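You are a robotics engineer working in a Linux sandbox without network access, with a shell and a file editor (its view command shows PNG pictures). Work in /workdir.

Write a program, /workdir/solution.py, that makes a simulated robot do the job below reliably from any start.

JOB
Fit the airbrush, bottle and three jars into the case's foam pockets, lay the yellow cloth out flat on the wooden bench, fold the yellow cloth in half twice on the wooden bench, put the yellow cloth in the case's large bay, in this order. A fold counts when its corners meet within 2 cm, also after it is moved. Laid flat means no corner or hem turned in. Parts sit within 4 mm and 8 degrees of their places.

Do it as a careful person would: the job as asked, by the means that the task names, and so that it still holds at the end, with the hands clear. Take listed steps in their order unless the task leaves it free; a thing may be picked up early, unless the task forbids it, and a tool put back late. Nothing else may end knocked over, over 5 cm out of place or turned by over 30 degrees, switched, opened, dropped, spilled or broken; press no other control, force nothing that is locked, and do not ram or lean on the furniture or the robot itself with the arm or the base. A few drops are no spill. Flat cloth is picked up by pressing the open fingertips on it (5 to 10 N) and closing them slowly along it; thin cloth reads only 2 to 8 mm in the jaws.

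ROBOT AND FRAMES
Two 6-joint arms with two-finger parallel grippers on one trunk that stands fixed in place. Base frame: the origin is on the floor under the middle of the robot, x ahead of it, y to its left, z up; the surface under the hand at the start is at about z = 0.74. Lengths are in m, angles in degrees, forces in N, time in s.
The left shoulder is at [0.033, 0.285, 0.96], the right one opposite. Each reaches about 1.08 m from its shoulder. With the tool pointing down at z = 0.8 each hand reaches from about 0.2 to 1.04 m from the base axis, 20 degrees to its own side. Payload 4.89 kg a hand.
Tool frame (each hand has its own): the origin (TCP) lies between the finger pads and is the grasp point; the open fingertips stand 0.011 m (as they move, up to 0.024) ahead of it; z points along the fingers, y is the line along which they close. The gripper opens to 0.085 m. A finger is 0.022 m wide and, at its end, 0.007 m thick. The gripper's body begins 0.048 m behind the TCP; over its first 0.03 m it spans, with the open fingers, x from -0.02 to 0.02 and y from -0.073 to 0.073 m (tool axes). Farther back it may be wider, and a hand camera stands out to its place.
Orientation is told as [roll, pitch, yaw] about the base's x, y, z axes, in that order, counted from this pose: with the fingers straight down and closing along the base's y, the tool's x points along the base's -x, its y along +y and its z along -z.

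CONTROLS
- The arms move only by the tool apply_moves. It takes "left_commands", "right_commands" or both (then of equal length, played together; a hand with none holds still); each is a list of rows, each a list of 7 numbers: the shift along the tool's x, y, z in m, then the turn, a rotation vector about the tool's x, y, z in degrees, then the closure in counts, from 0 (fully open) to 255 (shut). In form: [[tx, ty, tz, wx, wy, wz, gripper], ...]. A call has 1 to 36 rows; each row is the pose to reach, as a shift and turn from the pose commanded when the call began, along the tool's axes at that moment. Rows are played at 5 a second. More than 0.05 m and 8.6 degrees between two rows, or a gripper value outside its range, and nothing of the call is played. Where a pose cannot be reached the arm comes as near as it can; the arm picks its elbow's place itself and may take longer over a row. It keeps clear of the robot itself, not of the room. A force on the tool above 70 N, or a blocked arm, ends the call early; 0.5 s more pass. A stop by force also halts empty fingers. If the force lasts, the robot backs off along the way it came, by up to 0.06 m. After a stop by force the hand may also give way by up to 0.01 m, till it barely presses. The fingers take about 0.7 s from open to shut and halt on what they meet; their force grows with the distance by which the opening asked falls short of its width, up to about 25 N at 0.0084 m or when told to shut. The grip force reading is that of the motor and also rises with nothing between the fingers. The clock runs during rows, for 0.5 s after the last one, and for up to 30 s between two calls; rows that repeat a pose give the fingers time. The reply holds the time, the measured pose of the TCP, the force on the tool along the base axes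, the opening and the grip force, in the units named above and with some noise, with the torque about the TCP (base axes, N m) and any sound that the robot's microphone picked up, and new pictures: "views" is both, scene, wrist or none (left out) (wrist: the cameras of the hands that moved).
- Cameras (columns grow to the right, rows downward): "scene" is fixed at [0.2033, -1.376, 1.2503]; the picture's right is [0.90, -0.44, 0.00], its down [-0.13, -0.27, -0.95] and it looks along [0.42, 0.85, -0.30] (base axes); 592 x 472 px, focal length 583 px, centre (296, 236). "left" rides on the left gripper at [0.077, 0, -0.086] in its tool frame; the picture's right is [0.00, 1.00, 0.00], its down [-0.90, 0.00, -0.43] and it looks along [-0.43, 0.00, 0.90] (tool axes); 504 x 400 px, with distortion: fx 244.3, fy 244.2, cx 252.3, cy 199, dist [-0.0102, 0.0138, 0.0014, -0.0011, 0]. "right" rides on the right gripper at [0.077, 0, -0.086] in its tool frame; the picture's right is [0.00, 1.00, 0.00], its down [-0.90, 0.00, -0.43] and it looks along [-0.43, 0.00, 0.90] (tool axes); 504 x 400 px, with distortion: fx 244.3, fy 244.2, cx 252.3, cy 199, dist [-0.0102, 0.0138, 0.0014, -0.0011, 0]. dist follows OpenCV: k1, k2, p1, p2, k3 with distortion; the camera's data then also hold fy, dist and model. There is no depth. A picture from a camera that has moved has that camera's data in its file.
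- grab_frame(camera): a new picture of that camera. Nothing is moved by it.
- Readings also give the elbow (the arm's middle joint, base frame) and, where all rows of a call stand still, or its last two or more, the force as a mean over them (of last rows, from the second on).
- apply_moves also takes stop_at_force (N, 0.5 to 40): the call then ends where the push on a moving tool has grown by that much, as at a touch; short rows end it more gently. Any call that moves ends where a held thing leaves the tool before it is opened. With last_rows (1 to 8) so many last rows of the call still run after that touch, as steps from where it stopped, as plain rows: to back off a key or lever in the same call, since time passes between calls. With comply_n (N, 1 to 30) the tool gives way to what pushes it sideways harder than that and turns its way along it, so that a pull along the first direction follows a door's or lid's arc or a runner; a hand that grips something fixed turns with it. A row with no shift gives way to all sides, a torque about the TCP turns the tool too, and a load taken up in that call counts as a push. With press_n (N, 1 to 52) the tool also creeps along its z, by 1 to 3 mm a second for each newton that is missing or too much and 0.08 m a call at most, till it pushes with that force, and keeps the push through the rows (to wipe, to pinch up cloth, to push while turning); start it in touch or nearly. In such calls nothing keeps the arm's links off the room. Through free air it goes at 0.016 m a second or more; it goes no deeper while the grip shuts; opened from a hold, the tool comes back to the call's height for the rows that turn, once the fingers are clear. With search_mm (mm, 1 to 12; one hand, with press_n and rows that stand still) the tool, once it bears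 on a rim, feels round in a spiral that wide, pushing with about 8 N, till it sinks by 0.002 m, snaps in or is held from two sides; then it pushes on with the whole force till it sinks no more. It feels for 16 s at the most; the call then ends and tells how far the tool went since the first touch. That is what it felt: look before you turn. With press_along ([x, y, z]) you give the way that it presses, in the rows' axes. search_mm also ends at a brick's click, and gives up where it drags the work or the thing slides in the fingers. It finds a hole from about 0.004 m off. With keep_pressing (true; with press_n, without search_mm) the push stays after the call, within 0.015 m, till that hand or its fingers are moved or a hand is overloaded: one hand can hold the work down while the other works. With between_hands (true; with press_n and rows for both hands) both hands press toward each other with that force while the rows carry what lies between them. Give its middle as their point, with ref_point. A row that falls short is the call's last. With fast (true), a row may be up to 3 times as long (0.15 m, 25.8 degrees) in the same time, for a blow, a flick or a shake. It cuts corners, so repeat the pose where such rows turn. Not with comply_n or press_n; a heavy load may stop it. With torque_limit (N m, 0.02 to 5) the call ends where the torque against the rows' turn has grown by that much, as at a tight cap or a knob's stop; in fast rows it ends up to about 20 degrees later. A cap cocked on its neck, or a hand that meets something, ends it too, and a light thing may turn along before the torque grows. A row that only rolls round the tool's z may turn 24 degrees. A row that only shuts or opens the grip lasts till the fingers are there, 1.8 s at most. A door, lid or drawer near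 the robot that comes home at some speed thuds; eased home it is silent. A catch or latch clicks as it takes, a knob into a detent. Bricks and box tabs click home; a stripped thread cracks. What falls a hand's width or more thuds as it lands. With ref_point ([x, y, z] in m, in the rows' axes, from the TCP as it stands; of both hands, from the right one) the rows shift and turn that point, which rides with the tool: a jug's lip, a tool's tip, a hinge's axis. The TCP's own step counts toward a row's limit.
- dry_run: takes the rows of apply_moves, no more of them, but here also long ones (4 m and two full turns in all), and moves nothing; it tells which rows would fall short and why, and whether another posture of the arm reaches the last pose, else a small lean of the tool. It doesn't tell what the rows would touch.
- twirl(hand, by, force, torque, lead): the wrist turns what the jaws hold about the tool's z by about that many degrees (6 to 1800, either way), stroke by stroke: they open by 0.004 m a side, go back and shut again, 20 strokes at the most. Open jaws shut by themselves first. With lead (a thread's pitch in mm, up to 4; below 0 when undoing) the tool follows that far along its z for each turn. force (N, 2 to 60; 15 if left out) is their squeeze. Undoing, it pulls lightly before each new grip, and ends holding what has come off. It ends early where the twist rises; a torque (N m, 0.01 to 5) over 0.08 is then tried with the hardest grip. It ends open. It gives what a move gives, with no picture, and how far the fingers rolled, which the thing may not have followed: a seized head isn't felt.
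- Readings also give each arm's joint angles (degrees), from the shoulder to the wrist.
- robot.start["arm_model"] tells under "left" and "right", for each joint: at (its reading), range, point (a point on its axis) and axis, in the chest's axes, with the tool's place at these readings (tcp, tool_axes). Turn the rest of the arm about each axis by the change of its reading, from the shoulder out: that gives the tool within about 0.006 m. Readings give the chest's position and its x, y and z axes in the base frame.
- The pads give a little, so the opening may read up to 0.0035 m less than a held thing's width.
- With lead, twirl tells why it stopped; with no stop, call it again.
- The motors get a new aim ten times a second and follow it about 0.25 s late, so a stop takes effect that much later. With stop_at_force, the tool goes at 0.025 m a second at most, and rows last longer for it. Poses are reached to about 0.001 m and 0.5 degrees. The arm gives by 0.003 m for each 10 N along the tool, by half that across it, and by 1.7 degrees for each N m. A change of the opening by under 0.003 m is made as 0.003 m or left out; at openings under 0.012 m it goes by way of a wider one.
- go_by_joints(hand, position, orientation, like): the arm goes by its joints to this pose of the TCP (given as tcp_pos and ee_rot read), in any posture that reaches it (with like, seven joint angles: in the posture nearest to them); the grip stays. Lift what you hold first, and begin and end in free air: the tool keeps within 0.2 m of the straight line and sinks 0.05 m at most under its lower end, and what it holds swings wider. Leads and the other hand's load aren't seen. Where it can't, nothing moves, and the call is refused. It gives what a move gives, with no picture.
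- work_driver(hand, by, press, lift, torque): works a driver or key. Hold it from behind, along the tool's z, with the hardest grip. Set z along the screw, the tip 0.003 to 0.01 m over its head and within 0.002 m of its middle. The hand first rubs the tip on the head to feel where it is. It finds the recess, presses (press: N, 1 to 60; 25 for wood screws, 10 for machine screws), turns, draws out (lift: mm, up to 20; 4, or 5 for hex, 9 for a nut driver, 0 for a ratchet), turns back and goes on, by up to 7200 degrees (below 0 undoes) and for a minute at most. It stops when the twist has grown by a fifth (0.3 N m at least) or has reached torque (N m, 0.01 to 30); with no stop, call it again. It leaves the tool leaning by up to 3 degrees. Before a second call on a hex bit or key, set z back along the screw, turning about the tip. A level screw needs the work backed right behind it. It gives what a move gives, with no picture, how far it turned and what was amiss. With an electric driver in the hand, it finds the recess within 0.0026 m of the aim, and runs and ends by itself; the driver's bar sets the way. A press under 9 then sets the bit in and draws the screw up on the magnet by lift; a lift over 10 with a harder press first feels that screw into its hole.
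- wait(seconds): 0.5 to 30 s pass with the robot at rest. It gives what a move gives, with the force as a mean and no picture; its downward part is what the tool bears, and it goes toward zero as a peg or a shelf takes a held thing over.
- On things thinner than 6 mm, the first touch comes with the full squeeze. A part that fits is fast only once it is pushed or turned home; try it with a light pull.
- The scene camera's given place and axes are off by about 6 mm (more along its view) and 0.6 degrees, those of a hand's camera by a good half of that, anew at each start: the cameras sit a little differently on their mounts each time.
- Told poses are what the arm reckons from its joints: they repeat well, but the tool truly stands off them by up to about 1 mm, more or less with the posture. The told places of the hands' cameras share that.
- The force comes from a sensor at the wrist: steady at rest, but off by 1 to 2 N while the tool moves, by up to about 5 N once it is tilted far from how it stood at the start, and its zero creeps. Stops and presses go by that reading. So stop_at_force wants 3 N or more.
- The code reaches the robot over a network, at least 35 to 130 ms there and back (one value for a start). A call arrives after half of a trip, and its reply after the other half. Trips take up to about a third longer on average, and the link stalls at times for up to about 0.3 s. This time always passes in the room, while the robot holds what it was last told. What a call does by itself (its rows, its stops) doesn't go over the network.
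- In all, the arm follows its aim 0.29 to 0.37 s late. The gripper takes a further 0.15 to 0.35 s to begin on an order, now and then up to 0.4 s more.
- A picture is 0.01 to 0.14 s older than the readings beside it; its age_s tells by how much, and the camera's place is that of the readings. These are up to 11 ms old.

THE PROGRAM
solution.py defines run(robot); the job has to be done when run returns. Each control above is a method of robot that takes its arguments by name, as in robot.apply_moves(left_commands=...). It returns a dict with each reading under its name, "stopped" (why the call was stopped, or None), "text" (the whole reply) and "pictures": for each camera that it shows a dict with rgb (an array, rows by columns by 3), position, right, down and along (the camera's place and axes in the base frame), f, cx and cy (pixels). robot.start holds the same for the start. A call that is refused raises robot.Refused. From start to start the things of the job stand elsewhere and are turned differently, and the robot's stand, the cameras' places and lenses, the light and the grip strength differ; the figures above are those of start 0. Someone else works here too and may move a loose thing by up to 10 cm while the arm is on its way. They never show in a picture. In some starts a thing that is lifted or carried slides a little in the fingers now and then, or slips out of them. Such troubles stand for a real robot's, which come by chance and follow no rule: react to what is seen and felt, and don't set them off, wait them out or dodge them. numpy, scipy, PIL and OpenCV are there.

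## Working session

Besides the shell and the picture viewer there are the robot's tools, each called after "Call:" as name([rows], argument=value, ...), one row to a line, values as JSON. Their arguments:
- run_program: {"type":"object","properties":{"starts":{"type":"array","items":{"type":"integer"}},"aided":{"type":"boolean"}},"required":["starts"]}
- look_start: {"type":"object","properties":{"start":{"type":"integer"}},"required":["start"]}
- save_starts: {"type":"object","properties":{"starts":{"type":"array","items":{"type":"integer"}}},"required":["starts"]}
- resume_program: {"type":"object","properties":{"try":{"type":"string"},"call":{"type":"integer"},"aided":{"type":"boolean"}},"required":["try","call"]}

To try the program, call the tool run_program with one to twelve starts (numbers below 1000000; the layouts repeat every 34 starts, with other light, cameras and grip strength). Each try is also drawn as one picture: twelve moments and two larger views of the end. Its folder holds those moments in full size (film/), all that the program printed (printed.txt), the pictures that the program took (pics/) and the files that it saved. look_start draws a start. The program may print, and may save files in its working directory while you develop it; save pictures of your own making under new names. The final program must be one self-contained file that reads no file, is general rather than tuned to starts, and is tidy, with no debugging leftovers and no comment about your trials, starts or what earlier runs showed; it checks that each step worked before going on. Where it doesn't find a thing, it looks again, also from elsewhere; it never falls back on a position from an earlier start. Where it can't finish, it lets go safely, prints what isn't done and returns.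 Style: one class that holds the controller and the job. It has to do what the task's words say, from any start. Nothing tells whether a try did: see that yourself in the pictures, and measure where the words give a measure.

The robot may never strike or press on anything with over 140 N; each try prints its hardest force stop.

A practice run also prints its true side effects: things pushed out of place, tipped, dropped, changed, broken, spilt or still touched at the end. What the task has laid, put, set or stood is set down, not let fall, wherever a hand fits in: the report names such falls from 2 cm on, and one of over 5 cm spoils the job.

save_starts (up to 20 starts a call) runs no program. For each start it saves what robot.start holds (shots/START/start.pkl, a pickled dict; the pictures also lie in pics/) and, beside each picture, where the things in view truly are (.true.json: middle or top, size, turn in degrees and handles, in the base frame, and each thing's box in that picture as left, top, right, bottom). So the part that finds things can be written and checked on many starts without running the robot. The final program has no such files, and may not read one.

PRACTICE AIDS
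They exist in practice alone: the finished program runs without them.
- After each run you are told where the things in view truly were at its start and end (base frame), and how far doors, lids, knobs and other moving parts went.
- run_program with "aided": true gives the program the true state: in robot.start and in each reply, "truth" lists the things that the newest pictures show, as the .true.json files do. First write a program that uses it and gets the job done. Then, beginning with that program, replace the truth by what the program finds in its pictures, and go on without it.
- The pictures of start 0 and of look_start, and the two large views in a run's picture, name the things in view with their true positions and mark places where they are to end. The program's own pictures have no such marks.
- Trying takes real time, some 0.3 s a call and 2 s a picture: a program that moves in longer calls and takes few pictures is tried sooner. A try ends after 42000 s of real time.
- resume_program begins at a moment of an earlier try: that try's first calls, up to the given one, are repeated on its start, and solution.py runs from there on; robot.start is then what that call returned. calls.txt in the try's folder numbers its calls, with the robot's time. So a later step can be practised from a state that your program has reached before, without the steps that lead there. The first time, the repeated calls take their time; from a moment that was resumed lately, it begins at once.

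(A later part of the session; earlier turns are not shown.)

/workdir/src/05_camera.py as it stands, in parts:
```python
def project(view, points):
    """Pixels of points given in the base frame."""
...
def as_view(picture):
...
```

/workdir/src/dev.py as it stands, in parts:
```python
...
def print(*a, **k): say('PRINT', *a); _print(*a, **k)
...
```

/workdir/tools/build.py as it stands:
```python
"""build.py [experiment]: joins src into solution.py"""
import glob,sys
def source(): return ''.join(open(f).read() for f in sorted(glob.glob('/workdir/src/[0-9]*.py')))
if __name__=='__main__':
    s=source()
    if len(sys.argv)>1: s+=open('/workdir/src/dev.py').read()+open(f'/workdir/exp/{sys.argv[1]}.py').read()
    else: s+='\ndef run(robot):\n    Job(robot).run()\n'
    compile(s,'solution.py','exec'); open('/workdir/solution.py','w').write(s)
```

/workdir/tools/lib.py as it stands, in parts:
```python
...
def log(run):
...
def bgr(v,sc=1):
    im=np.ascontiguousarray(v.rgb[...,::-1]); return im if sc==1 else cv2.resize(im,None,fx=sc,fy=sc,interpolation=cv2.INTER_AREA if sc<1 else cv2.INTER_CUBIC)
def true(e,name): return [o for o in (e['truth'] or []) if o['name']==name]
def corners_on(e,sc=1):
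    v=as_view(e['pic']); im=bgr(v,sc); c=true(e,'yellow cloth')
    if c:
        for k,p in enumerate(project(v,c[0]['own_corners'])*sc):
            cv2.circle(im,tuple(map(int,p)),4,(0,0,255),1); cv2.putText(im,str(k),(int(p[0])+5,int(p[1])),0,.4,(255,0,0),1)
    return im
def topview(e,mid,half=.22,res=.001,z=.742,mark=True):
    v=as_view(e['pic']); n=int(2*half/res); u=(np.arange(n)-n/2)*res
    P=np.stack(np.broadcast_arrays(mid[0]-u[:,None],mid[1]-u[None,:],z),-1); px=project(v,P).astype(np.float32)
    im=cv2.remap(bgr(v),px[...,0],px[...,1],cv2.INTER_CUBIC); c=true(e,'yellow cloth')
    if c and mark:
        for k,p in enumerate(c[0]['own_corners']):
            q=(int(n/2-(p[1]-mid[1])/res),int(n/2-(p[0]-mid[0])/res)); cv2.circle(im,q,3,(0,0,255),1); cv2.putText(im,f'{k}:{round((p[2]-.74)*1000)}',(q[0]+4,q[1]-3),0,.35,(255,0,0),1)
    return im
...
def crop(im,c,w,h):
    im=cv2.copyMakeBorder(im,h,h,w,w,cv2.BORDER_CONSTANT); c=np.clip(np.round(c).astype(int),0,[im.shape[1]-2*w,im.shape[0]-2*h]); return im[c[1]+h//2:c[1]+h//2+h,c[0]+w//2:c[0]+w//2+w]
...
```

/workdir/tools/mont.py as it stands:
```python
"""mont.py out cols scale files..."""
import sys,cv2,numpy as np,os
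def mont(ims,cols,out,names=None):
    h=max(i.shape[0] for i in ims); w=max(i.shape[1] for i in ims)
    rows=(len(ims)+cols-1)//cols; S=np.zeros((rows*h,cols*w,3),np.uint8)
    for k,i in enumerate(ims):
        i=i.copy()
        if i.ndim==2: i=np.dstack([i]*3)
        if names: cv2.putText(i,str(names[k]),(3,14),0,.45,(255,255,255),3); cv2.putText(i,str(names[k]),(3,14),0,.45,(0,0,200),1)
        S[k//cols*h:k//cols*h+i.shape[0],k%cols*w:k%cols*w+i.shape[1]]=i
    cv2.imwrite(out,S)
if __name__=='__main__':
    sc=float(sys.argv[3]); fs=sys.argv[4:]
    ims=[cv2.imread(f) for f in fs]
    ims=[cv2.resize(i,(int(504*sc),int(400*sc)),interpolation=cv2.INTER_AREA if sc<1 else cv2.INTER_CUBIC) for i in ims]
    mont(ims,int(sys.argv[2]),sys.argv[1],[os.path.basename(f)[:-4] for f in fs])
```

```bash
cd /workdir; cat tools/story.sh tools/t_seq.py tools/t_pinch.py tools/show.sh; cat tools/lib.py
```

```text
#!/bin/bash
# story.sh run start... : compact cloth story
r=$1; shift
for s in "$@"; do echo "=== $s"; python3 - runs/${r}_start$s/dev.txt <<'P'
import re,sys,os
t=open(sys.argv[1]).read(); t=t[t.index('PRINT packed'):] if 'PRINT packed' in t else t; out=''; clock=''
nums=lambda s:','.join(str(round(float(x))) for x in re.findall(r'-?\d+\.?\d*',s))
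for l in t.split('\n'):
    m=re.match(r'\s+\[\d+ (\d+)/',l)
    if m:
        clock=m[1]
        if re.search('stopped|heard|out of reach',l): out+=' !'+l.split('lee')[0].split()[-1]+':'+l.split('lee')[1][:50]
        continue
    w=l.split()
    if not w: continue
    if w[0]=='SHAPE': out+=f'\n{clock} #{w[1]} a{w[3][1:] if w[3][0]=="0" else w[3]} '+nums(re.search(r'size \[(.*?)\]',l)[1])
    elif l.startswith('TRUE seen'): out+=' T'+nums(re.search(r'sides \[(.*?)\]',l)[1])
    elif w[0]=='NEAT': out+=f' N{w[1]}{w[4][0]}{w[6][0]}'+('f' if len(w)>7 else '')
    elif w[0]=='PINCH': out+=f' P.{w[1][:4]}{"" if w[2]=="True" else "!"}'+'/'.join(re.findall(r'w=([\d.]+)',l))
    elif w[0]=='TIP': out+=f' tip{w[3][2:]}'
    elif w[0]=='TOOKTIP': out+='+' if w[1]=='True' else '-'
    elif w[0]=='STRETCH': out+=f' S{w[1][2:]}'
    elif w[0]=='DRAG': out+=' D'+re.search(r'out (\S+)',l)[1]+'/'+re.search(r'swing (\S+)',l)[1]
    elif w[0]=='SMOOTH': out+=' sm'+w[2][0]
    elif w[0]=='TUG': out+=f' TUG{w[1][0]}({w[3]},{w[5]},{w[9]})'
    elif w[0] in('FOLDVAR','STOWVAR'): out+=' '+w[0][0]+'V'+'_'.join(w[1:])
    elif w[0]=='PRINT': out+=' <'+' '.join(w[1:]).replace('trying again: ','')[:40]+'>'
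print(out)
P
done
"""t_seq.py run start... : top views of all see_cloth looks"""
exec(open('/workdir/tools/lib.py').read())
import re
run=sys.argv[1]; ims=[]; N=int(os.environ.get('N',8)); F=int(os.environ.get('F',1)); res=float(os.environ.get('RES',.002))
for s in sys.argv[2:]:
    L=log(f'{run}_start{s}'); idx=[int(m) for m in re.findall(r'^SHAPE (\d+)',open(f'/workdir/runs/{run}_start{s}/dev.txt').read(),re.M)][F:F+N]
    row=[]
    for i in idx:
        e=L[i]; c=true(e,'yellow cloth')[0]; C=np.array(c['own_corners']); mid=(C.mean(0)+c['centre'])/2
        im=topview(e,mid,.225,res); cv2.putText(im,f'{s}:{i}',(2,12),0,.4,(0,0,0),1); row.append(im)
    row+=[np.zeros_like(row[0])]*(N-len(row)); ims.append(np.hstack(row))
cv2.imwrite('/workdir/v/a.png',np.vstack(ims))
exec(open('/workdir/tools/lib.py').read())
import re
pat=re.compile(r'([lr]) (\[[^]]*\]) (\[[^]]*\]) w=([-\d.e]+) F=(\[[^]]*\])(?: T=(\[[^]]*\]))?')
def parse(l): return {h:Record(p=np.array(eval(p)),rpy=eval(r),R=tool(*eval(r)),w=float(w),F=np.array(eval(F)),T=np.array(eval(T)) if T else None) for h,p,r,w,F,T in pat.findall(l)}
if __name__=='__main__':
  for s in sys.argv[2:]:
    L=open(f'/workdir/runs/{sys.argv[1]}_start{s}/dev.txt').read().split('\n')
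    for i,l in enumerate(L):
        if l.startswith('PINCH spread') or l.startswith('PINCH fold'):
            k=max(n for n in range(i) if 'press pinch' in L[n]); a,b=parse(L[k]),parse(L[k+1]); out=[]
            near={h:np.array([float(x) for x in v.split()]) for h,v in re.findall(r'([lr]) c\d \[([^]]*)\]',l)}
            for h in a:
                t=a[h].T@a[h].R; f=a[h].F@a[h].R; c=near[h]
                out.append(f"{h} z={1000*(a[h].p[2]-.74):.1f}>{1000*(b[h].p[2]-.74):.1f} tilt={np.degrees(a[h].R[2,1]):.1f} Fz={-f[2]:.1f} y={1000*t[0]/f[2]:.0f} x={-1000*t[1]/f[2]:.0f} flap={np.hypot(c[1],c[2]-24):.0f} w={1000*b[h].w:.1f}")
            print(s,l[6:10],' | '.join(out))
#!/bin/bash
# show.sh run start "regex" [from] [count]
grep -E "^($3)" /workdir/runs/$1_start$2/dev.txt | sed -E 's/array//g; s/np.float64//g; s/([0-9]\.[0-9]{4})[0-9]+/\1/g; s/ +/ /g; s/\[ /[/g; s/([^0-9])0\./\1./g; s/\. / /g; s/\.\]/]/g' | tail -n +${4:-1} | head -${5:-60} | cut -c1-${W:-170}
import pickle,json,sys,glob,os
sys.path.insert(0,'/workdir/tools')
from mont import mont
import build
exec(build.source())
class Pic(dict):
    def __missing__(s,k):
        if k!='rgb': raise KeyError(k)
        return np.ascontiguousarray(cv2.imread(s['file'])[...,::-1])
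def log(run):
    d=f'/workdir/runs/{run}'
    if os.path.exists(d+'/log.pkl'): return woods(pickle.load(open(d+'/log.pkl','rb')))
    f=open(d+'/log2.pkl','rb'); L=[]
    try:
        while 1: L.append(pickle.load(f))
    except EOFError: pass
    files=sorted((x for x in glob.glob(d+'/pics/*.png') if not os.path.basename(x).startswith('000_')),key=lambda x:int(os.path.basename(x).split('_')[0]))
    for e,x in zip(L,files): e['pic']=Pic(e['pic'],file=x); assert e['cam'] in os.path.basename(x)
    L=L[:len(files)]
    W={e['cam']:e['wood'] for e in L if e['wood'] is not None}
    for e in L:
        if e['wood'] is None: e['wood']=W.get(e['cam'])
    return L
def bgr(v,sc=1):
    im=np.ascontiguousarray(v.rgb[...,::-1]); return im if sc==1 else cv2.resize(im,None,fx=sc,fy=sc,interpolation=cv2.INTER_AREA if sc<1 else cv2.INTER_CUBIC)
def true(e,name): return [o for o in (e['truth'] or []) if o['name']==name]
def corners_on(e,sc=1):
    v=as_view(e['pic']); im=bgr(v,sc); c=true(e,'yellow cloth')
    if c:
        for k,p in enumerate(project(v,c[0]['own_corners'])*sc):
            cv2.circle(im,tuple(map(int,p)),4,(0,0,255),1); cv2.putText(im,str(k),(int(p[0])+5,int(p[1])),0,.4,(255,0,0),1)
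    return im
def topview(e,mid,half=.22,res=.001,z=.742,mark=True):
    v=as_view(e['pic']); n=int(2*half/res); u=(np.arange(n)-n/2)*res
    P=np.stack(np.broadcast_arrays(mid[0]-u[:,None],mid[1]-u[None,:],z),-1); px=project(v,P).astype(np.float32)
    im=cv2.remap(bgr(v),px[...,0],px[...,1],cv2.INTER_CUBIC); c=true(e,'yellow cloth')
    if c and mark:
        for k,p in enumerate(c[0]['own_corners']):
            q=(int(n/2-(p[1]-mid[1])/res),int(n/2-(p[0]-mid[0])/res)); cv2.circle(im,q,3,(0,0,255),1); cv2.putText(im,f'{k}:{round((p[2]-.74)*1000)}',(q[0]+4,q[1]-3),0,.35,(255,0,0),1)
    return im
def cloth_top(e,half=.22,res=.0012): return topview(e,true(e,'yellow cloth')[0]['centre'],half,res)
def rect(v,mid,yaw,hx,hy,res,z):
    """top view in a frame: x right, y up"""
    x=np.arange(-hx,hx,res); y=np.arange(hy,-hy,-res); X,Y=np.meshgrid(x,y)
    P=at_height(mid,z)+X[...,None]*toward(yaw)+Y[...,None]*toward(yaw+90); px=project(v,P).astype(np.float32)
    return cv2.remap(bgr(v),px[...,0],px[...,1],cv2.INTER_CUBIC)
def gamma(im,g=.6): return (255*(im/255.)**g).astype(np.uint8)

def rpose(r,h): return np.array(r[h+'_tcp_pos']),tool(*r[h+'_ee_rot'])
def mounts(s):
    f=f'/workdir/v/mount{s}.pkl'
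    if not os.path.exists(f):
        st=pickle.load(open(f'/workdir/shots/{s}/start.pkl','rb')); M={'scene':np.zeros(6)}
        for h in HANDS:
            v=in_tool_axes(as_view(st['pictures'][h]),rpose(st,h)); V=[v]
            if s<12: V+=[Record(**{**vars(v),'rgb':e['pic']['rgb']}) for e in log(f'009_start{s}') if e['cam']==h and e['tag']=='survey']
            M[h],q=mount_error(V); M[h+'q']=q
        pickle.dump(M,open(f,'wb'))
    return pickle.load(open(f,'rb'))
def things(s): return json.load(open(f'/workdir/shots/{s}/pics/000_scene.true.json'))['things']
def cview(e,s):
    v=add_colours(remounted(as_view(e['pic']),mounts(s%34)[e['cam']] if s<24 else np.zeros(6)),e['wood']); h=e['cam']
    if h!='scene':
        p,R=rpose(e['reading'],h); hide(v,[p+b@R.T for b in gripper_bodies(e['reading'][h+'_gripper_width'])])
    return v
def draw_part(im,v,part,col=(0,255,0),sc=1):
    for c,(P,W) in part_outline(part.kind,part.R.T@(v.origin-part.p)).items():
        for p in (project(v,part.p+P@part.R.T)+.5)*sc-.5: cv2.circle(im,tuple(np.round(np.clip(p,-9,3000)).astype(int).tolist()),0,col,-1)
_add=add_colours
def add_colours(v,wood=None): return _add(v,wood if wood is not None else wood_colour([v],.74))
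def woods(L):
    W={}
    for h in HANDS+('scene',):
        V=[e for e in L if e['cam']==h and ('survey' in e['tag'] or 'calib' in e['tag'] or h=='scene')][:3] or [e for e in L if e['cam']==h and e['reading'][h+'_tcp_pos'][2]>1.0][:3]
        if not V: continue
        vs=[as_view(e['pic']) for e in V]
        for v,e in zip(vs,V):
            if h!='scene': p,R=rpose(e['reading'],h); hide(v,[p+b@R.T for b in gripper_bodies(e['reading'][h+'_gripper_width'])])
        W[h]=wood_colour(vs,.74)
    for e in L: e['wood']=W.get(e['cam'])
    return L
def lview(e):
    v=add_colours(remounted(as_view(e['pic']),e.get('mount',np.zeros(6))),e['wood']); h=e['cam']
    if h!='scene':
        p,R=rpose(e['reading'],h); hide(v,[p+b@R.T for b in gripper_bodies(e['reading'][h+'_gripper_width'])])
    return v
def crop(im,c,w,h):
    im=cv2.copyMakeBorder(im,h,h,w,w,cv2.BORDER_CONSTANT); c=np.clip(np.round(c).astype(int),0,[im.shape[1]-2*w,im.shape[0]-2*h]); return im[c[1]+h//2:c[1]+h//2+h,c[0]+w//2:c[0]+w//2+w]
mm=lambda v:np.round(1000*np.asarray(v,float),1)
def true_part(kind,o):
    c=np.array(o['centre']); return Record(kind=kind,p=c-kind.length/2*UP,R=np.eye(3))
```

```bash
cd /workdir; tools/story.sh 014 16 20 21 15 46 | cut -c1-220
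```

```text
=== 16
 <packed 602 1745>
645 #78 a.19 183,117 T112,153,86,102 N0FF !touch_down: 0.047 stopped in row 6 (right hand): the force on P.bite12.4 <the hanging cloth isn't to be seen> !put_down: 0.060 stopped in row 28 (right hand): the force o
701 #84 a.13 133,118 T96,129,87,65 N0FF P.bite8.8 <the hanging cloth isn't to be seen>
759 #90 a.20 138,168 T74,159,136,54 N0FF P.bite5.9 tip278+ tip398+ S361 D['left',/-20
867 #100 a.54 234,291 T281,296,332,326 P.spre2.3 S291 D0/73 smF !rise: 0.030 stopped in row 4 (right hand): the held thi
924 #104 a.88 310,319 T288,297,316,320 N0FF TUGF(93,0,0) P.spre2.3/2.3 S285 D-180/87 smT
980 #108 a.81 267,332 T322,261,288,297 N0FF P.spre7.6/2.9 S297 D0/2 smF
1029 #112 a.94 323,325 T318,289,300,332 N0FF TUGF(97,0,0) P.spre3.2/2.9 D-180/83 smT
1083 #116 a.87 329,290 T299,324,265,328 N0FF TUGF(-7,-180,0) P.spre2.3/6.8 S299 D0/7 smF
1135 #120 a.88 333,287 T294,320,290,333 N0FF TUGT(175,0,100)
1154 #121 a1.01 332,333 T329,328,327,328 N0TT P.fold2.3/2.3 D-90/6
1197 #125 a.52 168,335 T328,14,334,4 N1TT FV0 <ERR SystemError('real time is up')>
=== 20
 <packed 527 1481>
571 #70 a.19 210,107 T125,195,84,133 N0FF P.bite1.7 tip424+ tip412+ S377 D['left',/0
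686 #80 a.48 186,311 T293,220,336,246 P.spre2.0 S300 D0/38 smT !rise: -1.000  right hand out of reach, approached as fa
740 #84 a.80 329,261 T324,309,330,236 N0FF P.spre2.4/2.4 D-180/7 smF
788 #88 a.84 275,335 T337,269,331,269 N0FF TUGT(4,-180,100)
812 #90 a1.03 336,334 T336,335,332,334 N0TT P.fold2.4/2.4 D-90/-4
851 #94 a.52 337,168 T5,338,8,333 N1TT FV0 P.fold4.1/2.7
884 #97 a.50 170,323 T5,322,5,317 N1TT FV1 P.fold5.1/2.4
922 #100 a.47 171,307 T6,316,4,309 N1TT FV2 P.fold9.9/2.7
957 #103 a.48 170,310 T6,316,4,308 N1TT FV0 P.fold9.5/2.7
988 #106 a.47 170,306 T6,316,6,307 N1TT FV1 P.fold10.5/4.8 D-180/2
1030 #110 a.28 175,176 T2,41,26,19 N2TFf SV0.022_5 !shift: 0.059 stopped in row 5 (right hand): the held thi P.stow!0.0
1061 #114 a.28 176,176 T2,42,26,19 N2TFf SV0.03_5 P.stow2.0 D-168/20
1106 #120 a.33 196,203 T146,200,84,25 N2FF P.bite9.5 !bite: 0.072  heard: thud, thud, thud !find_tip: 0.007  heard: thud tip427+ tip416+ S384 D['left',/0
1214 #130 a.57 221,296 T261,312,330,274 <ERR SystemError('real time is up')>
=== 21
 <packed 449 1268>
521 #72 a.22 128,208 T128,199,100,134 N0FF P.bite2.4 tip388+ tip416+ S376 D['left',/-10
621 #82 a.56 292,237 T237,336,318,205 P.spre2.4 S289 D160/-60 smF
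674 #86 a.88 326,294 T337,312,296,313 N0FF TUGT(-21,160,100)
697 #88 a1.03 332,337 T336,337,330,335 N0TT P.fold2.4/2.4 D-90/-69
741 #92 a.47 336,151 T335,38,337,39 N1TFf FV1 P.fold2.4/3.2
779 #95 a.45 330,149 T332,51,314,39 N1TF FV2 P.fold11.2/2.4
813 #98 a.43 316,150 T317,48,314,37 N1TF FV0 P.fold7.6/5.2 D0/-3
856 #102 a.26 158,180 T18,73,19,50 N2TF SV0.03_5 !hurry: -1.000  right hand out of reach, approached as fa P.stow4.0 D11/17
900 #108 a.22 178,137 T31,51,8,31 N2TF <stowed 901 5618 52.8>
=== 15
 <packed 597 1648>
611 #67 a.18 108,201 T117,164,86,127 N0FF P.bite4.8 tip373+ tip409+ S375 D['left',/0
715 #77 a.53 332,196 T281,318,334,307 P.spre2.4 S290 D-180/-53 smT
770 #81 a.82 326,280 T300,323,335,180 N0FF TUGT(86,-180,60)
791 #82 a.88 296,332 T329,336,335,182 N0FF P.spre2.4/2.4 D-180/94 smF
843 #86 a.90 335,297 T337,303,327,309 N0FF TUGT(-1,-180,100)
862 #87 a1.03 337,334 T335,335,336,337 N0TT P.fold2.4/2.4 D-90/0
906 #91 a.53 169,339 T3,335,6,336 N1TT FV2_probe P.fold3.6/3.6
939 #94 a.50 168,327 T15,333,4,318 N1TT FV1 P.fold12.8/2.0
978 #97 a.50 167,327 T33,332,4,303 N1TFf FV2 P.fold12.0/4.0 D-180/2
1015 #101 a.28 175,177 T74,22,37,26 N2TF SV0.022_5 P.stow2.4 D92/-86
1058 #107 a.19 158,137 T67,74,32,102 N2FF P.bite9.2 tip316+ tip312+ tip385+ S345 D['left',/-10
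1198 #121 a.45 316,168 T212,298,166,256 P.spre4.4 S237 D0/23 smT <ERR SystemError('real time is up')>
=== 46
 <packed 649 1769>
663 #67 a.21 106,221 T122,214,57,136 N0FF P.bite3.1 tip356+ tip396+ S359 D['left',/0
779 #77 a.45 305,186 T316,248,288,314 P.spre2.4 S298 D-180/-48 smF
832 #81 a.84 277,331 T320,257,336,298 N0FF TUGT(3,-180,100)
855 #83 a1.03 336,333 T332,335,336,334 N0TT P.fold2.4/2.4 D90/87
898 #87 a.52 336,169 T336,5,337,10 N1TT FV0_probe P.fold3.1/2.4
935 #90 a.49 168,319 T315,8,335,19 N1TT FV2 P.fold3.1/4.3
974 #93 a.48 316,166 T292,4,320,30 N1TFf FV0 P.fold3.1/2.9
1011 #96 a.49 322,166 T308,5,330,27 N1TFf FV1 P.fold2.9/7.7
1046 #99 a.49 323,166 T305,5,331,29 N1TFf FV2 P.fold2.9/3.6
1083 #102 a.48 316,167 T307,6,331,28 N1TFf FV0 P.fold2.9/12.5
1123 #105 a.47 305,170 T306,5,328,28 N1TFf FV1 P.fold4.3/3.6 D-180/-12
1165 #109 a.28 180,172 T20,3,30,46 N2TFf SV0.03_5 P.stow11.5 D-160/18
1212 #115 a.41 239,223 T24,74,208,253 N2FF P.bite2.9 tip366+ tip409+ S372 D['left',/0 <ERR SystemError('real time is up')>
```

```bash
cd /workdir; rm -f v/a.png; N=8 F=2 RES=.0019 python3 tools/t_seq.py 014 20 21 15 46
```

```text
(no output)
```

View /workdir/v/a.png

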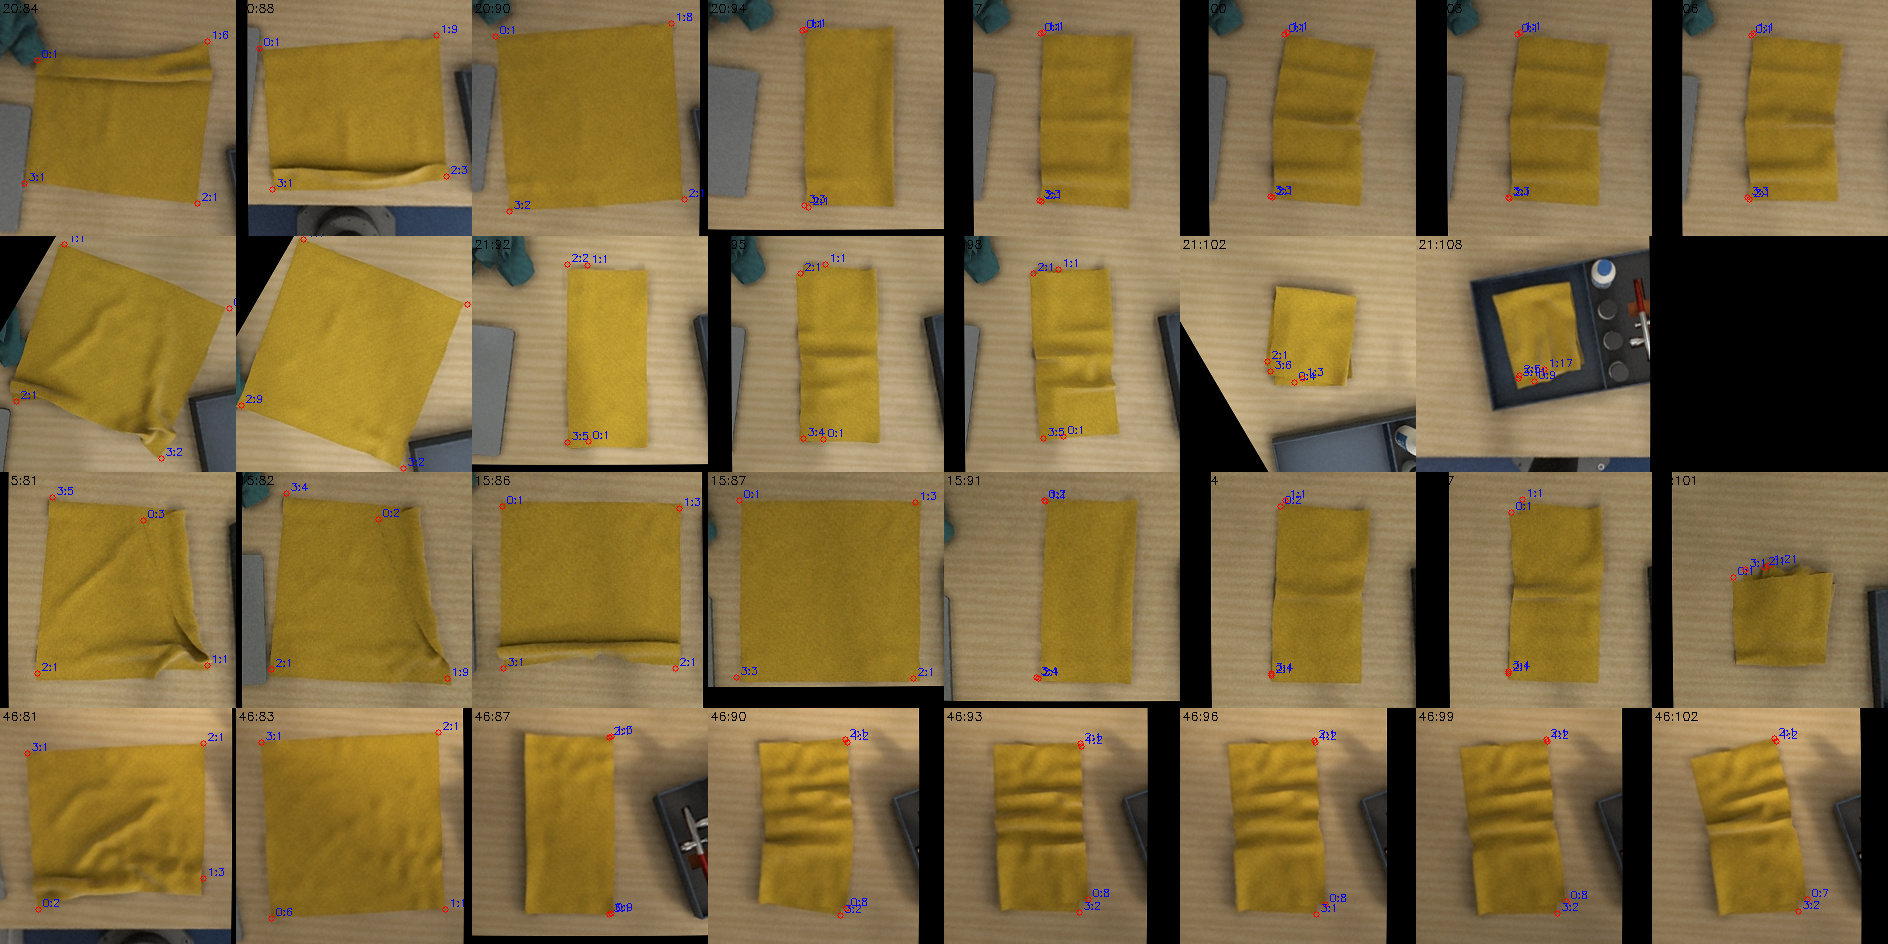

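```bash
cd /workdir; cat exp/c5.py | head -150; for s in 114 12 148 38 46 6 80; do echo == $s; grep -vE "^\s+(\[|look)" runs/008_start$s/dev.txt | grep -iE "fold|stow|carry|scoop|edge" | cut -c1-200 | head -14; done
```

```text
exec(open('/workdir/exp/common.py').read())
def relay(j,C,V,first):
    mid=cloth_mid(j); v=add_colours(as_view(j.log[-1]['pic'])); m=yellow(v)
    A=np.array([toward(x) for x in range(0,360,10)])
    cover=[sample(m,project(v,c+.025*A)).mean() for c in C]
    opts=[]
    for i in range(4):
        for t in(1,-1):
            e=(i,(i+t)%4); a=unit((C[e[1]]-C[e[0]])*[1,1,0]); b=np.cross(UP,a); b*=np.sign(b@(mid-C[e[0]]))
            if a[1]>.2: continue
            opts.append((norm(C[e[0]]-C[e[1]])-.1*(abs(cover[e[0]]-.25)+abs(cover[e[1]]-.25))*first-.05*a[1],e,a,b))
    w=(.045,.045,.05)[V]; depth=(.27,.285,.30)[V]; pl=None
    for _,e,a,b in sorted(opts,key=lambda o:-o[0]):
        way={'left':(b,unit(a+b),unit(a+b))[V],'right':(b,unit(b-a),unit(b-a))[V]}
        places={h:(C[k]+(.014,.018,-.005)[V]*way[h]+w/2*way[h]+(V==0)*.016*a*sg,way[h]) for h,k,sg in zip(HANDS,e,(1,-1))}
        for g in j.grip_choices(places)[:2]:
            g2={h:(p+w/2*way[h],R) for h,(p,R) in g.items()}
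            pl=j.plan_lay(g2,heading(-b),square(depth),depth,True)
            if pl: break
        if pl and pl.gap>0: break
    if not pl: raise RuntimeError('no pair')
    ok=j.pinch(g,w,8,{h:w/2*way[h] for h in HANDS}); C2=j.cloth('left','pinched'); j.look('right','pinched')
    say('PINCH V',V,e,[j.opening(h) for h in HANDS],[(C2[k]-j.pose(h)[0])@np.column_stack([way[h],np.cross(UP,way[h]),UP]) for h,k in zip(HANDS,e)])
    if not ok:
        j.shift(HANDS,-.02*UP); let_go(j,HANDS); return mid
    j.move({h:[(j.pose(h)[0]+.12*UP+.08*b,j.pose(h)[1]),(at_height(j.pose(h)[0]+.14*b,j.top+depth+.055),j.pose(h)[1])] for h in HANDS},speed=.18)
    d0=j.span(); d=j.stretch(10); C2=j.cloth('scene','stretched'); say('STRETCH',d0,d,C2[:,2]-j.pose('left')[0][2],pl.end,pl.out,pl.gap)
    hold={h:(unit(p)*(d-.002)/2,R) for h,(p,R) in pl.hold.items()}
    pts=j.drag_way(hold,pl.end,pl.out,depth)
    j.carry_to({h:w[0] for h,w in pts.items()}); j.drag(pts); j.cloth('left','dragged')
    Rz=turn(UP,pl.out-heading(-b)); j.unpinch({h:-Rz@way[h] for h in HANDS},w,pull=(.01,.003,.003)[V])
    return pl.end-.13*toward(pl.out)
def fold(j,places,out,tilt,press,opening):
    g=j.grip_choices(places)[0]; H=list(g); middle=np.mean([p for p,R in g.values()],0)
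    ok=j.pinch(g,opening,press); depth=.165-opening/2
    pts=j.drag_way(j.in_frame(g,out),middle+.08*toward(out),out,depth,slide=.06,height=.036 if tilt else .03,tilt=tilt)
    j.move({h:[(at_height(j.pose(h)[0],pts[h][0][0][2]),j.pose(h)[1]),pts[h][0]] for h in H},speed=.12); C=j.cloth('scene','fold hang'); say('FOLD',tilt,[j.opening(h) for h in H],C[:,2]-j.pose(H[0])[0][2],(C-j.pose(H[0])[0])@toward(out))
    j.drag(pts); let_go(j,H,.025 if tilt else .05,by=(.035*toward(out)+.01*UP) if tilt else None)
def experiment(j):
    s=which_start(j); k=s//34; setup(j); open_in_air(j,.022); mid=tri_lay(j)
    for rnd in range(6):
        C=overhead(j,mid,tag='laid'); o=j.true('yellow cloth')[0]['lies_open']; print('open',o,end=' '); mid=cloth_mid(j); say('LAID',o,sides(C),C[:,2]-.74)
        if sides(C)[:4].min()>.305 and o>.93 and rnd>=3: break
        if rnd==5: return
        mid=relay(j,C,(k+rnd)%3,rnd==0)
    tilt=(0,35)[k%2]
    M=(C+np.roll(C,-1,0))/2; i=int(M[:,1].argmax()); l,r=M[i],M[(i+2)%4]; a=unit((l-r)*[1,1,0]); b=np.cross(UP,a); b*=np.sign(b[0])*(1 if mid[0]<.65 else -1)
    fold(j,{'left':(l-.022*a,b),'right':(r+.022*a,b)},heading(b),tilt,8,.05)
    C=overhead(j,mid,tag='fold1'); F=np.column_stack([a,b,UP]); say('FOLD1',((C-C[0])@F).tolist().__repr__() and ((C-C[0])@F).ravel()); print('fold1',np.sort(sides(C))[:2],end=' '); mid=cloth_mid(j)
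    h='left' if mid[1]>0 else 'right'; c=mid+a*((C.mean(0)-mid)@a); a*=(1 if j.free(c+.2*a)>j.free(c-.2*a) else -1)
    fold(j,{h:(c,a)},heading(a),tilt,10,.055)
    C=overhead(j,mid,tag='fold2'); say('FOLD2',((C-C[0])@np.column_stack([a,b,UP])).ravel()); print('fold2',sides(C).max(),end=' '); mid=cloth_mid(j)
    for n in range(2):
        V=(k+n)%3; K=C.mean(0); way=(unit(a+b),a,-a)[V]; w=.06
        p=(K+.02*way,K+.04*b+.02*a,mid+.085*a-.022*a)[V]
        g=j.grip_choices({h:(p,way)})[0]; g={h:(g[h][0]+.004*UP,turn(np.cross(way,UP),5)@g[h][1])}
        j.pinch(g,w,10,{h:w/2*way}); depth=(.18,.115,.115)[V]; out=heading(-way); g={h:j.pose(h)}
        pts=j.drag_way(j.in_frame(g,out),g[h][0],out,depth,slide=.05)
        j.move({h:[(at_height(g[h][0]+depth/2*way,pts[h][0][0][2]),g[h][1]),pts[h][0]]},speed=.12); C=j.cloth('scene','carry'); say('CARRY',V,j.opening(h),C[:,2]-j.pose(h)[0][2],sides(C).max())
        j.drag(pts); j.unpinch({h:-way},w); C=overhead(j,mid,tag='set'); say('SET',((C-C[0])@np.column_stack([a,b,UP])).ravel()); mid=cloth_mid(j)
        if sides(C).max()>.05: break
== 114
== 12
CLOTH fold hang {'centre': [0.496, -0.001, 0.836], 'top_z': 0.926, 'own_corners': [[0.487, -0.17, 0.758], [0.491, -0.163, 0.766], [0.502, 0.165, 0.765], [0.495, 0.168, 0.758]], 'lies_open': 0.09}
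FOLD 0 [0.0024, 0.0024] [-0.176 -0.168 -0.169 -0.176] [-0.008 -0.004  0.006 -0.001]
CLOTH fold1 {'centre': [0.624, -0.001, 0.743], 'top_z': 0.755, 'own_corners': [[0.543, -0.17, 0.745], [0.55, -0.168, 0.743], [0.553, 0.165, 0.741], [0.543, 0.168, 0.743]], 'lies_open': 0.5}
FOLD1 [ 0.     0.     0.     0.002  0.007 -0.002  0.335  0.009 -0.004  0.338 -0.001 -0.002]
CLOTH fold hang {'centre': [0.631, 0.116, 0.834], 'top_z': 0.931, 'own_corners': [[0.556, 0.109, 0.753], [0.593, 0.09, 0.743], [0.58, 0.111, 0.741], [0.562, 0.141, 0.751]], 'lies_open': 0.09}
FOLD 0 [0.0032] [-0.179 -0.189 -0.191 -0.181] [ 0.007  0.026  0.005 -0.025]
CLOTH fold2 {'centre': [0.632, -0.009, 0.745], 'top_z': 0.766, 'own_corners': [[0.543, 0.064, 0.741], [0.6, 0.067, 0.741], [0.575, 0.087, 0.741], [0.563, 0.08, 0.741]], 'lies_open': 0.28}
FOLD2 [ 0.     0.     0.    -0.003  0.057  0.    -0.023  0.032  0.    -0.016  0.02   0.   ]
CLOTH carry {'centre': [0.769, -0.132, 0.865], 'top_z': 0.973, 'own_corners': [[0.664, -0.054, 0.741], [0.785, -0.114, 0.941], [0.78, -0.116, 0.947], [0.769, -0.126, 0.948]], 'lies_open': 0.19}
CARRY 0 0.0056 [-0.232 -0.032 -0.026 -0.025] 0.244409492450682
== 148
CLOTH fold hang {'centre': [0.488, -0.003, 0.837], 'top_z': 0.926, 'own_corners': [[0.493, -0.169, 0.762], [0.491, -0.169, 0.759], [0.48, 0.167, 0.76], [0.486, 0.151, 0.772]], 'lies_open': 0.08}
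FOLD 0 [0.0024, 0.0024] [-0.172 -0.175 -0.174 -0.162] [ 0.004  0.002 -0.005  0.001]
CLOTH fold1 {'centre': [0.617, -0.001, 0.743], 'top_z': 0.759, 'own_corners': [[0.543, -0.168, 0.744], [0.538, -0.168, 0.75], [0.535, 0.165, 0.755], [0.553, 0.152, 0.753]], 'lies_open': 0.51}
FOLD1 [ 0.     0.     0.     0.    -0.005  0.006  0.333 -0.004  0.011  0.32   0.014  0.009]
CLOTH fold hang {'centre': [0.613, 0.117, 0.837], 'top_z': 0.927, 'own_corners': [[0.546, 0.098, 0.76], [0.55, 0.098, 0.759], [0.528, 0.135, 0.765], [0.546, 0.13, 0.771]], 'lies_open': 0.08}
FOLD 0 [0.0043] [-0.171 -0.172 -0.166 -0.16 ] [ 0.015  0.015 -0.022 -0.017]
CLOTH fold2 {'centre': [0.616, -0.018, 0.745], 'top_z': 0.762, 'own_corners': [[0.539, 0.06, 0.742], [0.54, 0.049, 0.741], [0.535, 0.065, 0.753], [0.548, 0.049, 0.755]], 'lies_open': 0.27}
FOLD2 [ 0.     0.     0.     0.011  0.001 -0.001 -0.005 -0.004  0.011  0.011  0.009  0.013]
CLOTH carry {'centre': [0.592, -0.167, 0.824], 'top_z': 0.919, 'own_corners': [[0.554, -0.163, 0.898], [0.554, -0.163, 0.889], [0.54, -0.151, 0.899], [0.552, -0.157, 0.903]], 'lies_open': 0.14}
CARRY 1 0.0056 [-0.011 -0.02  -0.01  -0.006] 0.02097617696340305
== 38
== 46
== 6
== 80
```

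```bash
cd /workdir; tools/story.sh 013 1 3 4 5 6 7 9 10 11 12 13 14 15 | grep -E "===|fold|stow|N[12]" | cut -c1-150
```

```text
=== 1
=== 3
=== 4
=== 5
885 #106 a1.02 336,332 T334,332,335,336 N0TT P.fold2.6/2.6 D-90/10
928 #110 a.52 336,169 T4,333,5,338 N1TT <ERR SystemError('real time is up')>
=== 6
=== 7
939 #105 a1.01 336,327 T334,319,334,331 N0TF P.fold2.2/2.2 D-90/1
980 #109 a.52 336,169 T5,331,5,338 N1TT P.fold2.2 D0/-0
1018 #113 a.27 171,172 T36,33,16,4 N2TF P.stow3.0 D355/-5 <ERR SystemError('real time is up')>
=== 9
938 #113 a1.01 330,335 T324,334,329,330 N0TT P.fold2.4/2.4 D-90/-0 <ERR SystemError('real time is up')>
=== 10
=== 11
=== 12
=== 13
=== 14
=== 15Traceback (most recent call last):
  File "<stdin>", line 2, in <module>
FileNotFoundError: [Errno 2] No such file or directory: 'runs/013_start13/dev.txt'
```

```bash
cd /workdir; cat > tools/t_tags.py <<'E'
"""t_tags.py run:start:from:to ... : crops of all looks in a range"""
exec(open('/workdir/tools/lib.py').read())
N=int(os.environ.get('N',6)); S=int(os.environ.get('S',310)); ims=[]; only=os.environ.get('TAG','')
import re
for a in sys.argv[1:]:
    run,s,f,t=a.split(':'); L=log(f'{run}_start{s}')
    for i in range(int(f),min(int(t)+1,len(L))):
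        e=L[i]; tag=e['tag']
        if not re.search(only,tag): continue
        v=as_view(e['pic']); c=true(e,'yellow cloth')
        if e['cam']=='scene': sc=3.; im=crop(corners_on(e,sc),project(v,np.array(c[0]['centre']))*sc,S,S) if c else cv2.resize(bgr(v),(S,S))
        elif 'see_cloth' in tag or tag in('fold1','fold2','laid','set'): im=topview(e,c[0]['centre'],.2,.4/S)[:S,:S]
        else: im=cv2.resize(corners_on(e)[:,52:452],(S,S))
        im=np.ascontiguousarray(cv2.resize(im,(S,S))); cv2.putText(im,f'{s}:{i} {tag[:14]} {e["cam"][0]}',(2,12),0,.45,(0,0,255),1); ims.append(im)
ims+=[np.zeros_like(ims[0])]*(-len(ims)%N)
cv2.imwrite('/workdir/v/a.png',np.vstack([np.hstack(ims[k:k+N]) for k in range(0,len(ims),N)]))
E
rm -f v/a.png; python3 - <<'E'
exec(open('/workdir/tools/lib.py').read())
for s in (12,148):
    L=log(f'008_start{s}'); print(s,[(i,e['tag']) for i,e in enumerate(L)][-9:])
E
TAG='pinched|hang|dragged' python3 tools/t_tags.py 014:20:90:120 014:15:88:107
```

```text
12 [(30, 'stretched'), (31, 'dragged'), (32, 'laid'), (33, 'fold hang'), (34, 'fold1'), (35, 'fold hang'), (36, 'fold2'), (37, 'carry'), (38, 'set')]
148 [(45, 'stretched'), (46, 'dragged'), (47, 'laid'), (48, 'fold hang'), (49, 'fold1'), (50, 'fold hang'), (51, 'fold2'), (52, 'carry'), (53, 'set')]
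```

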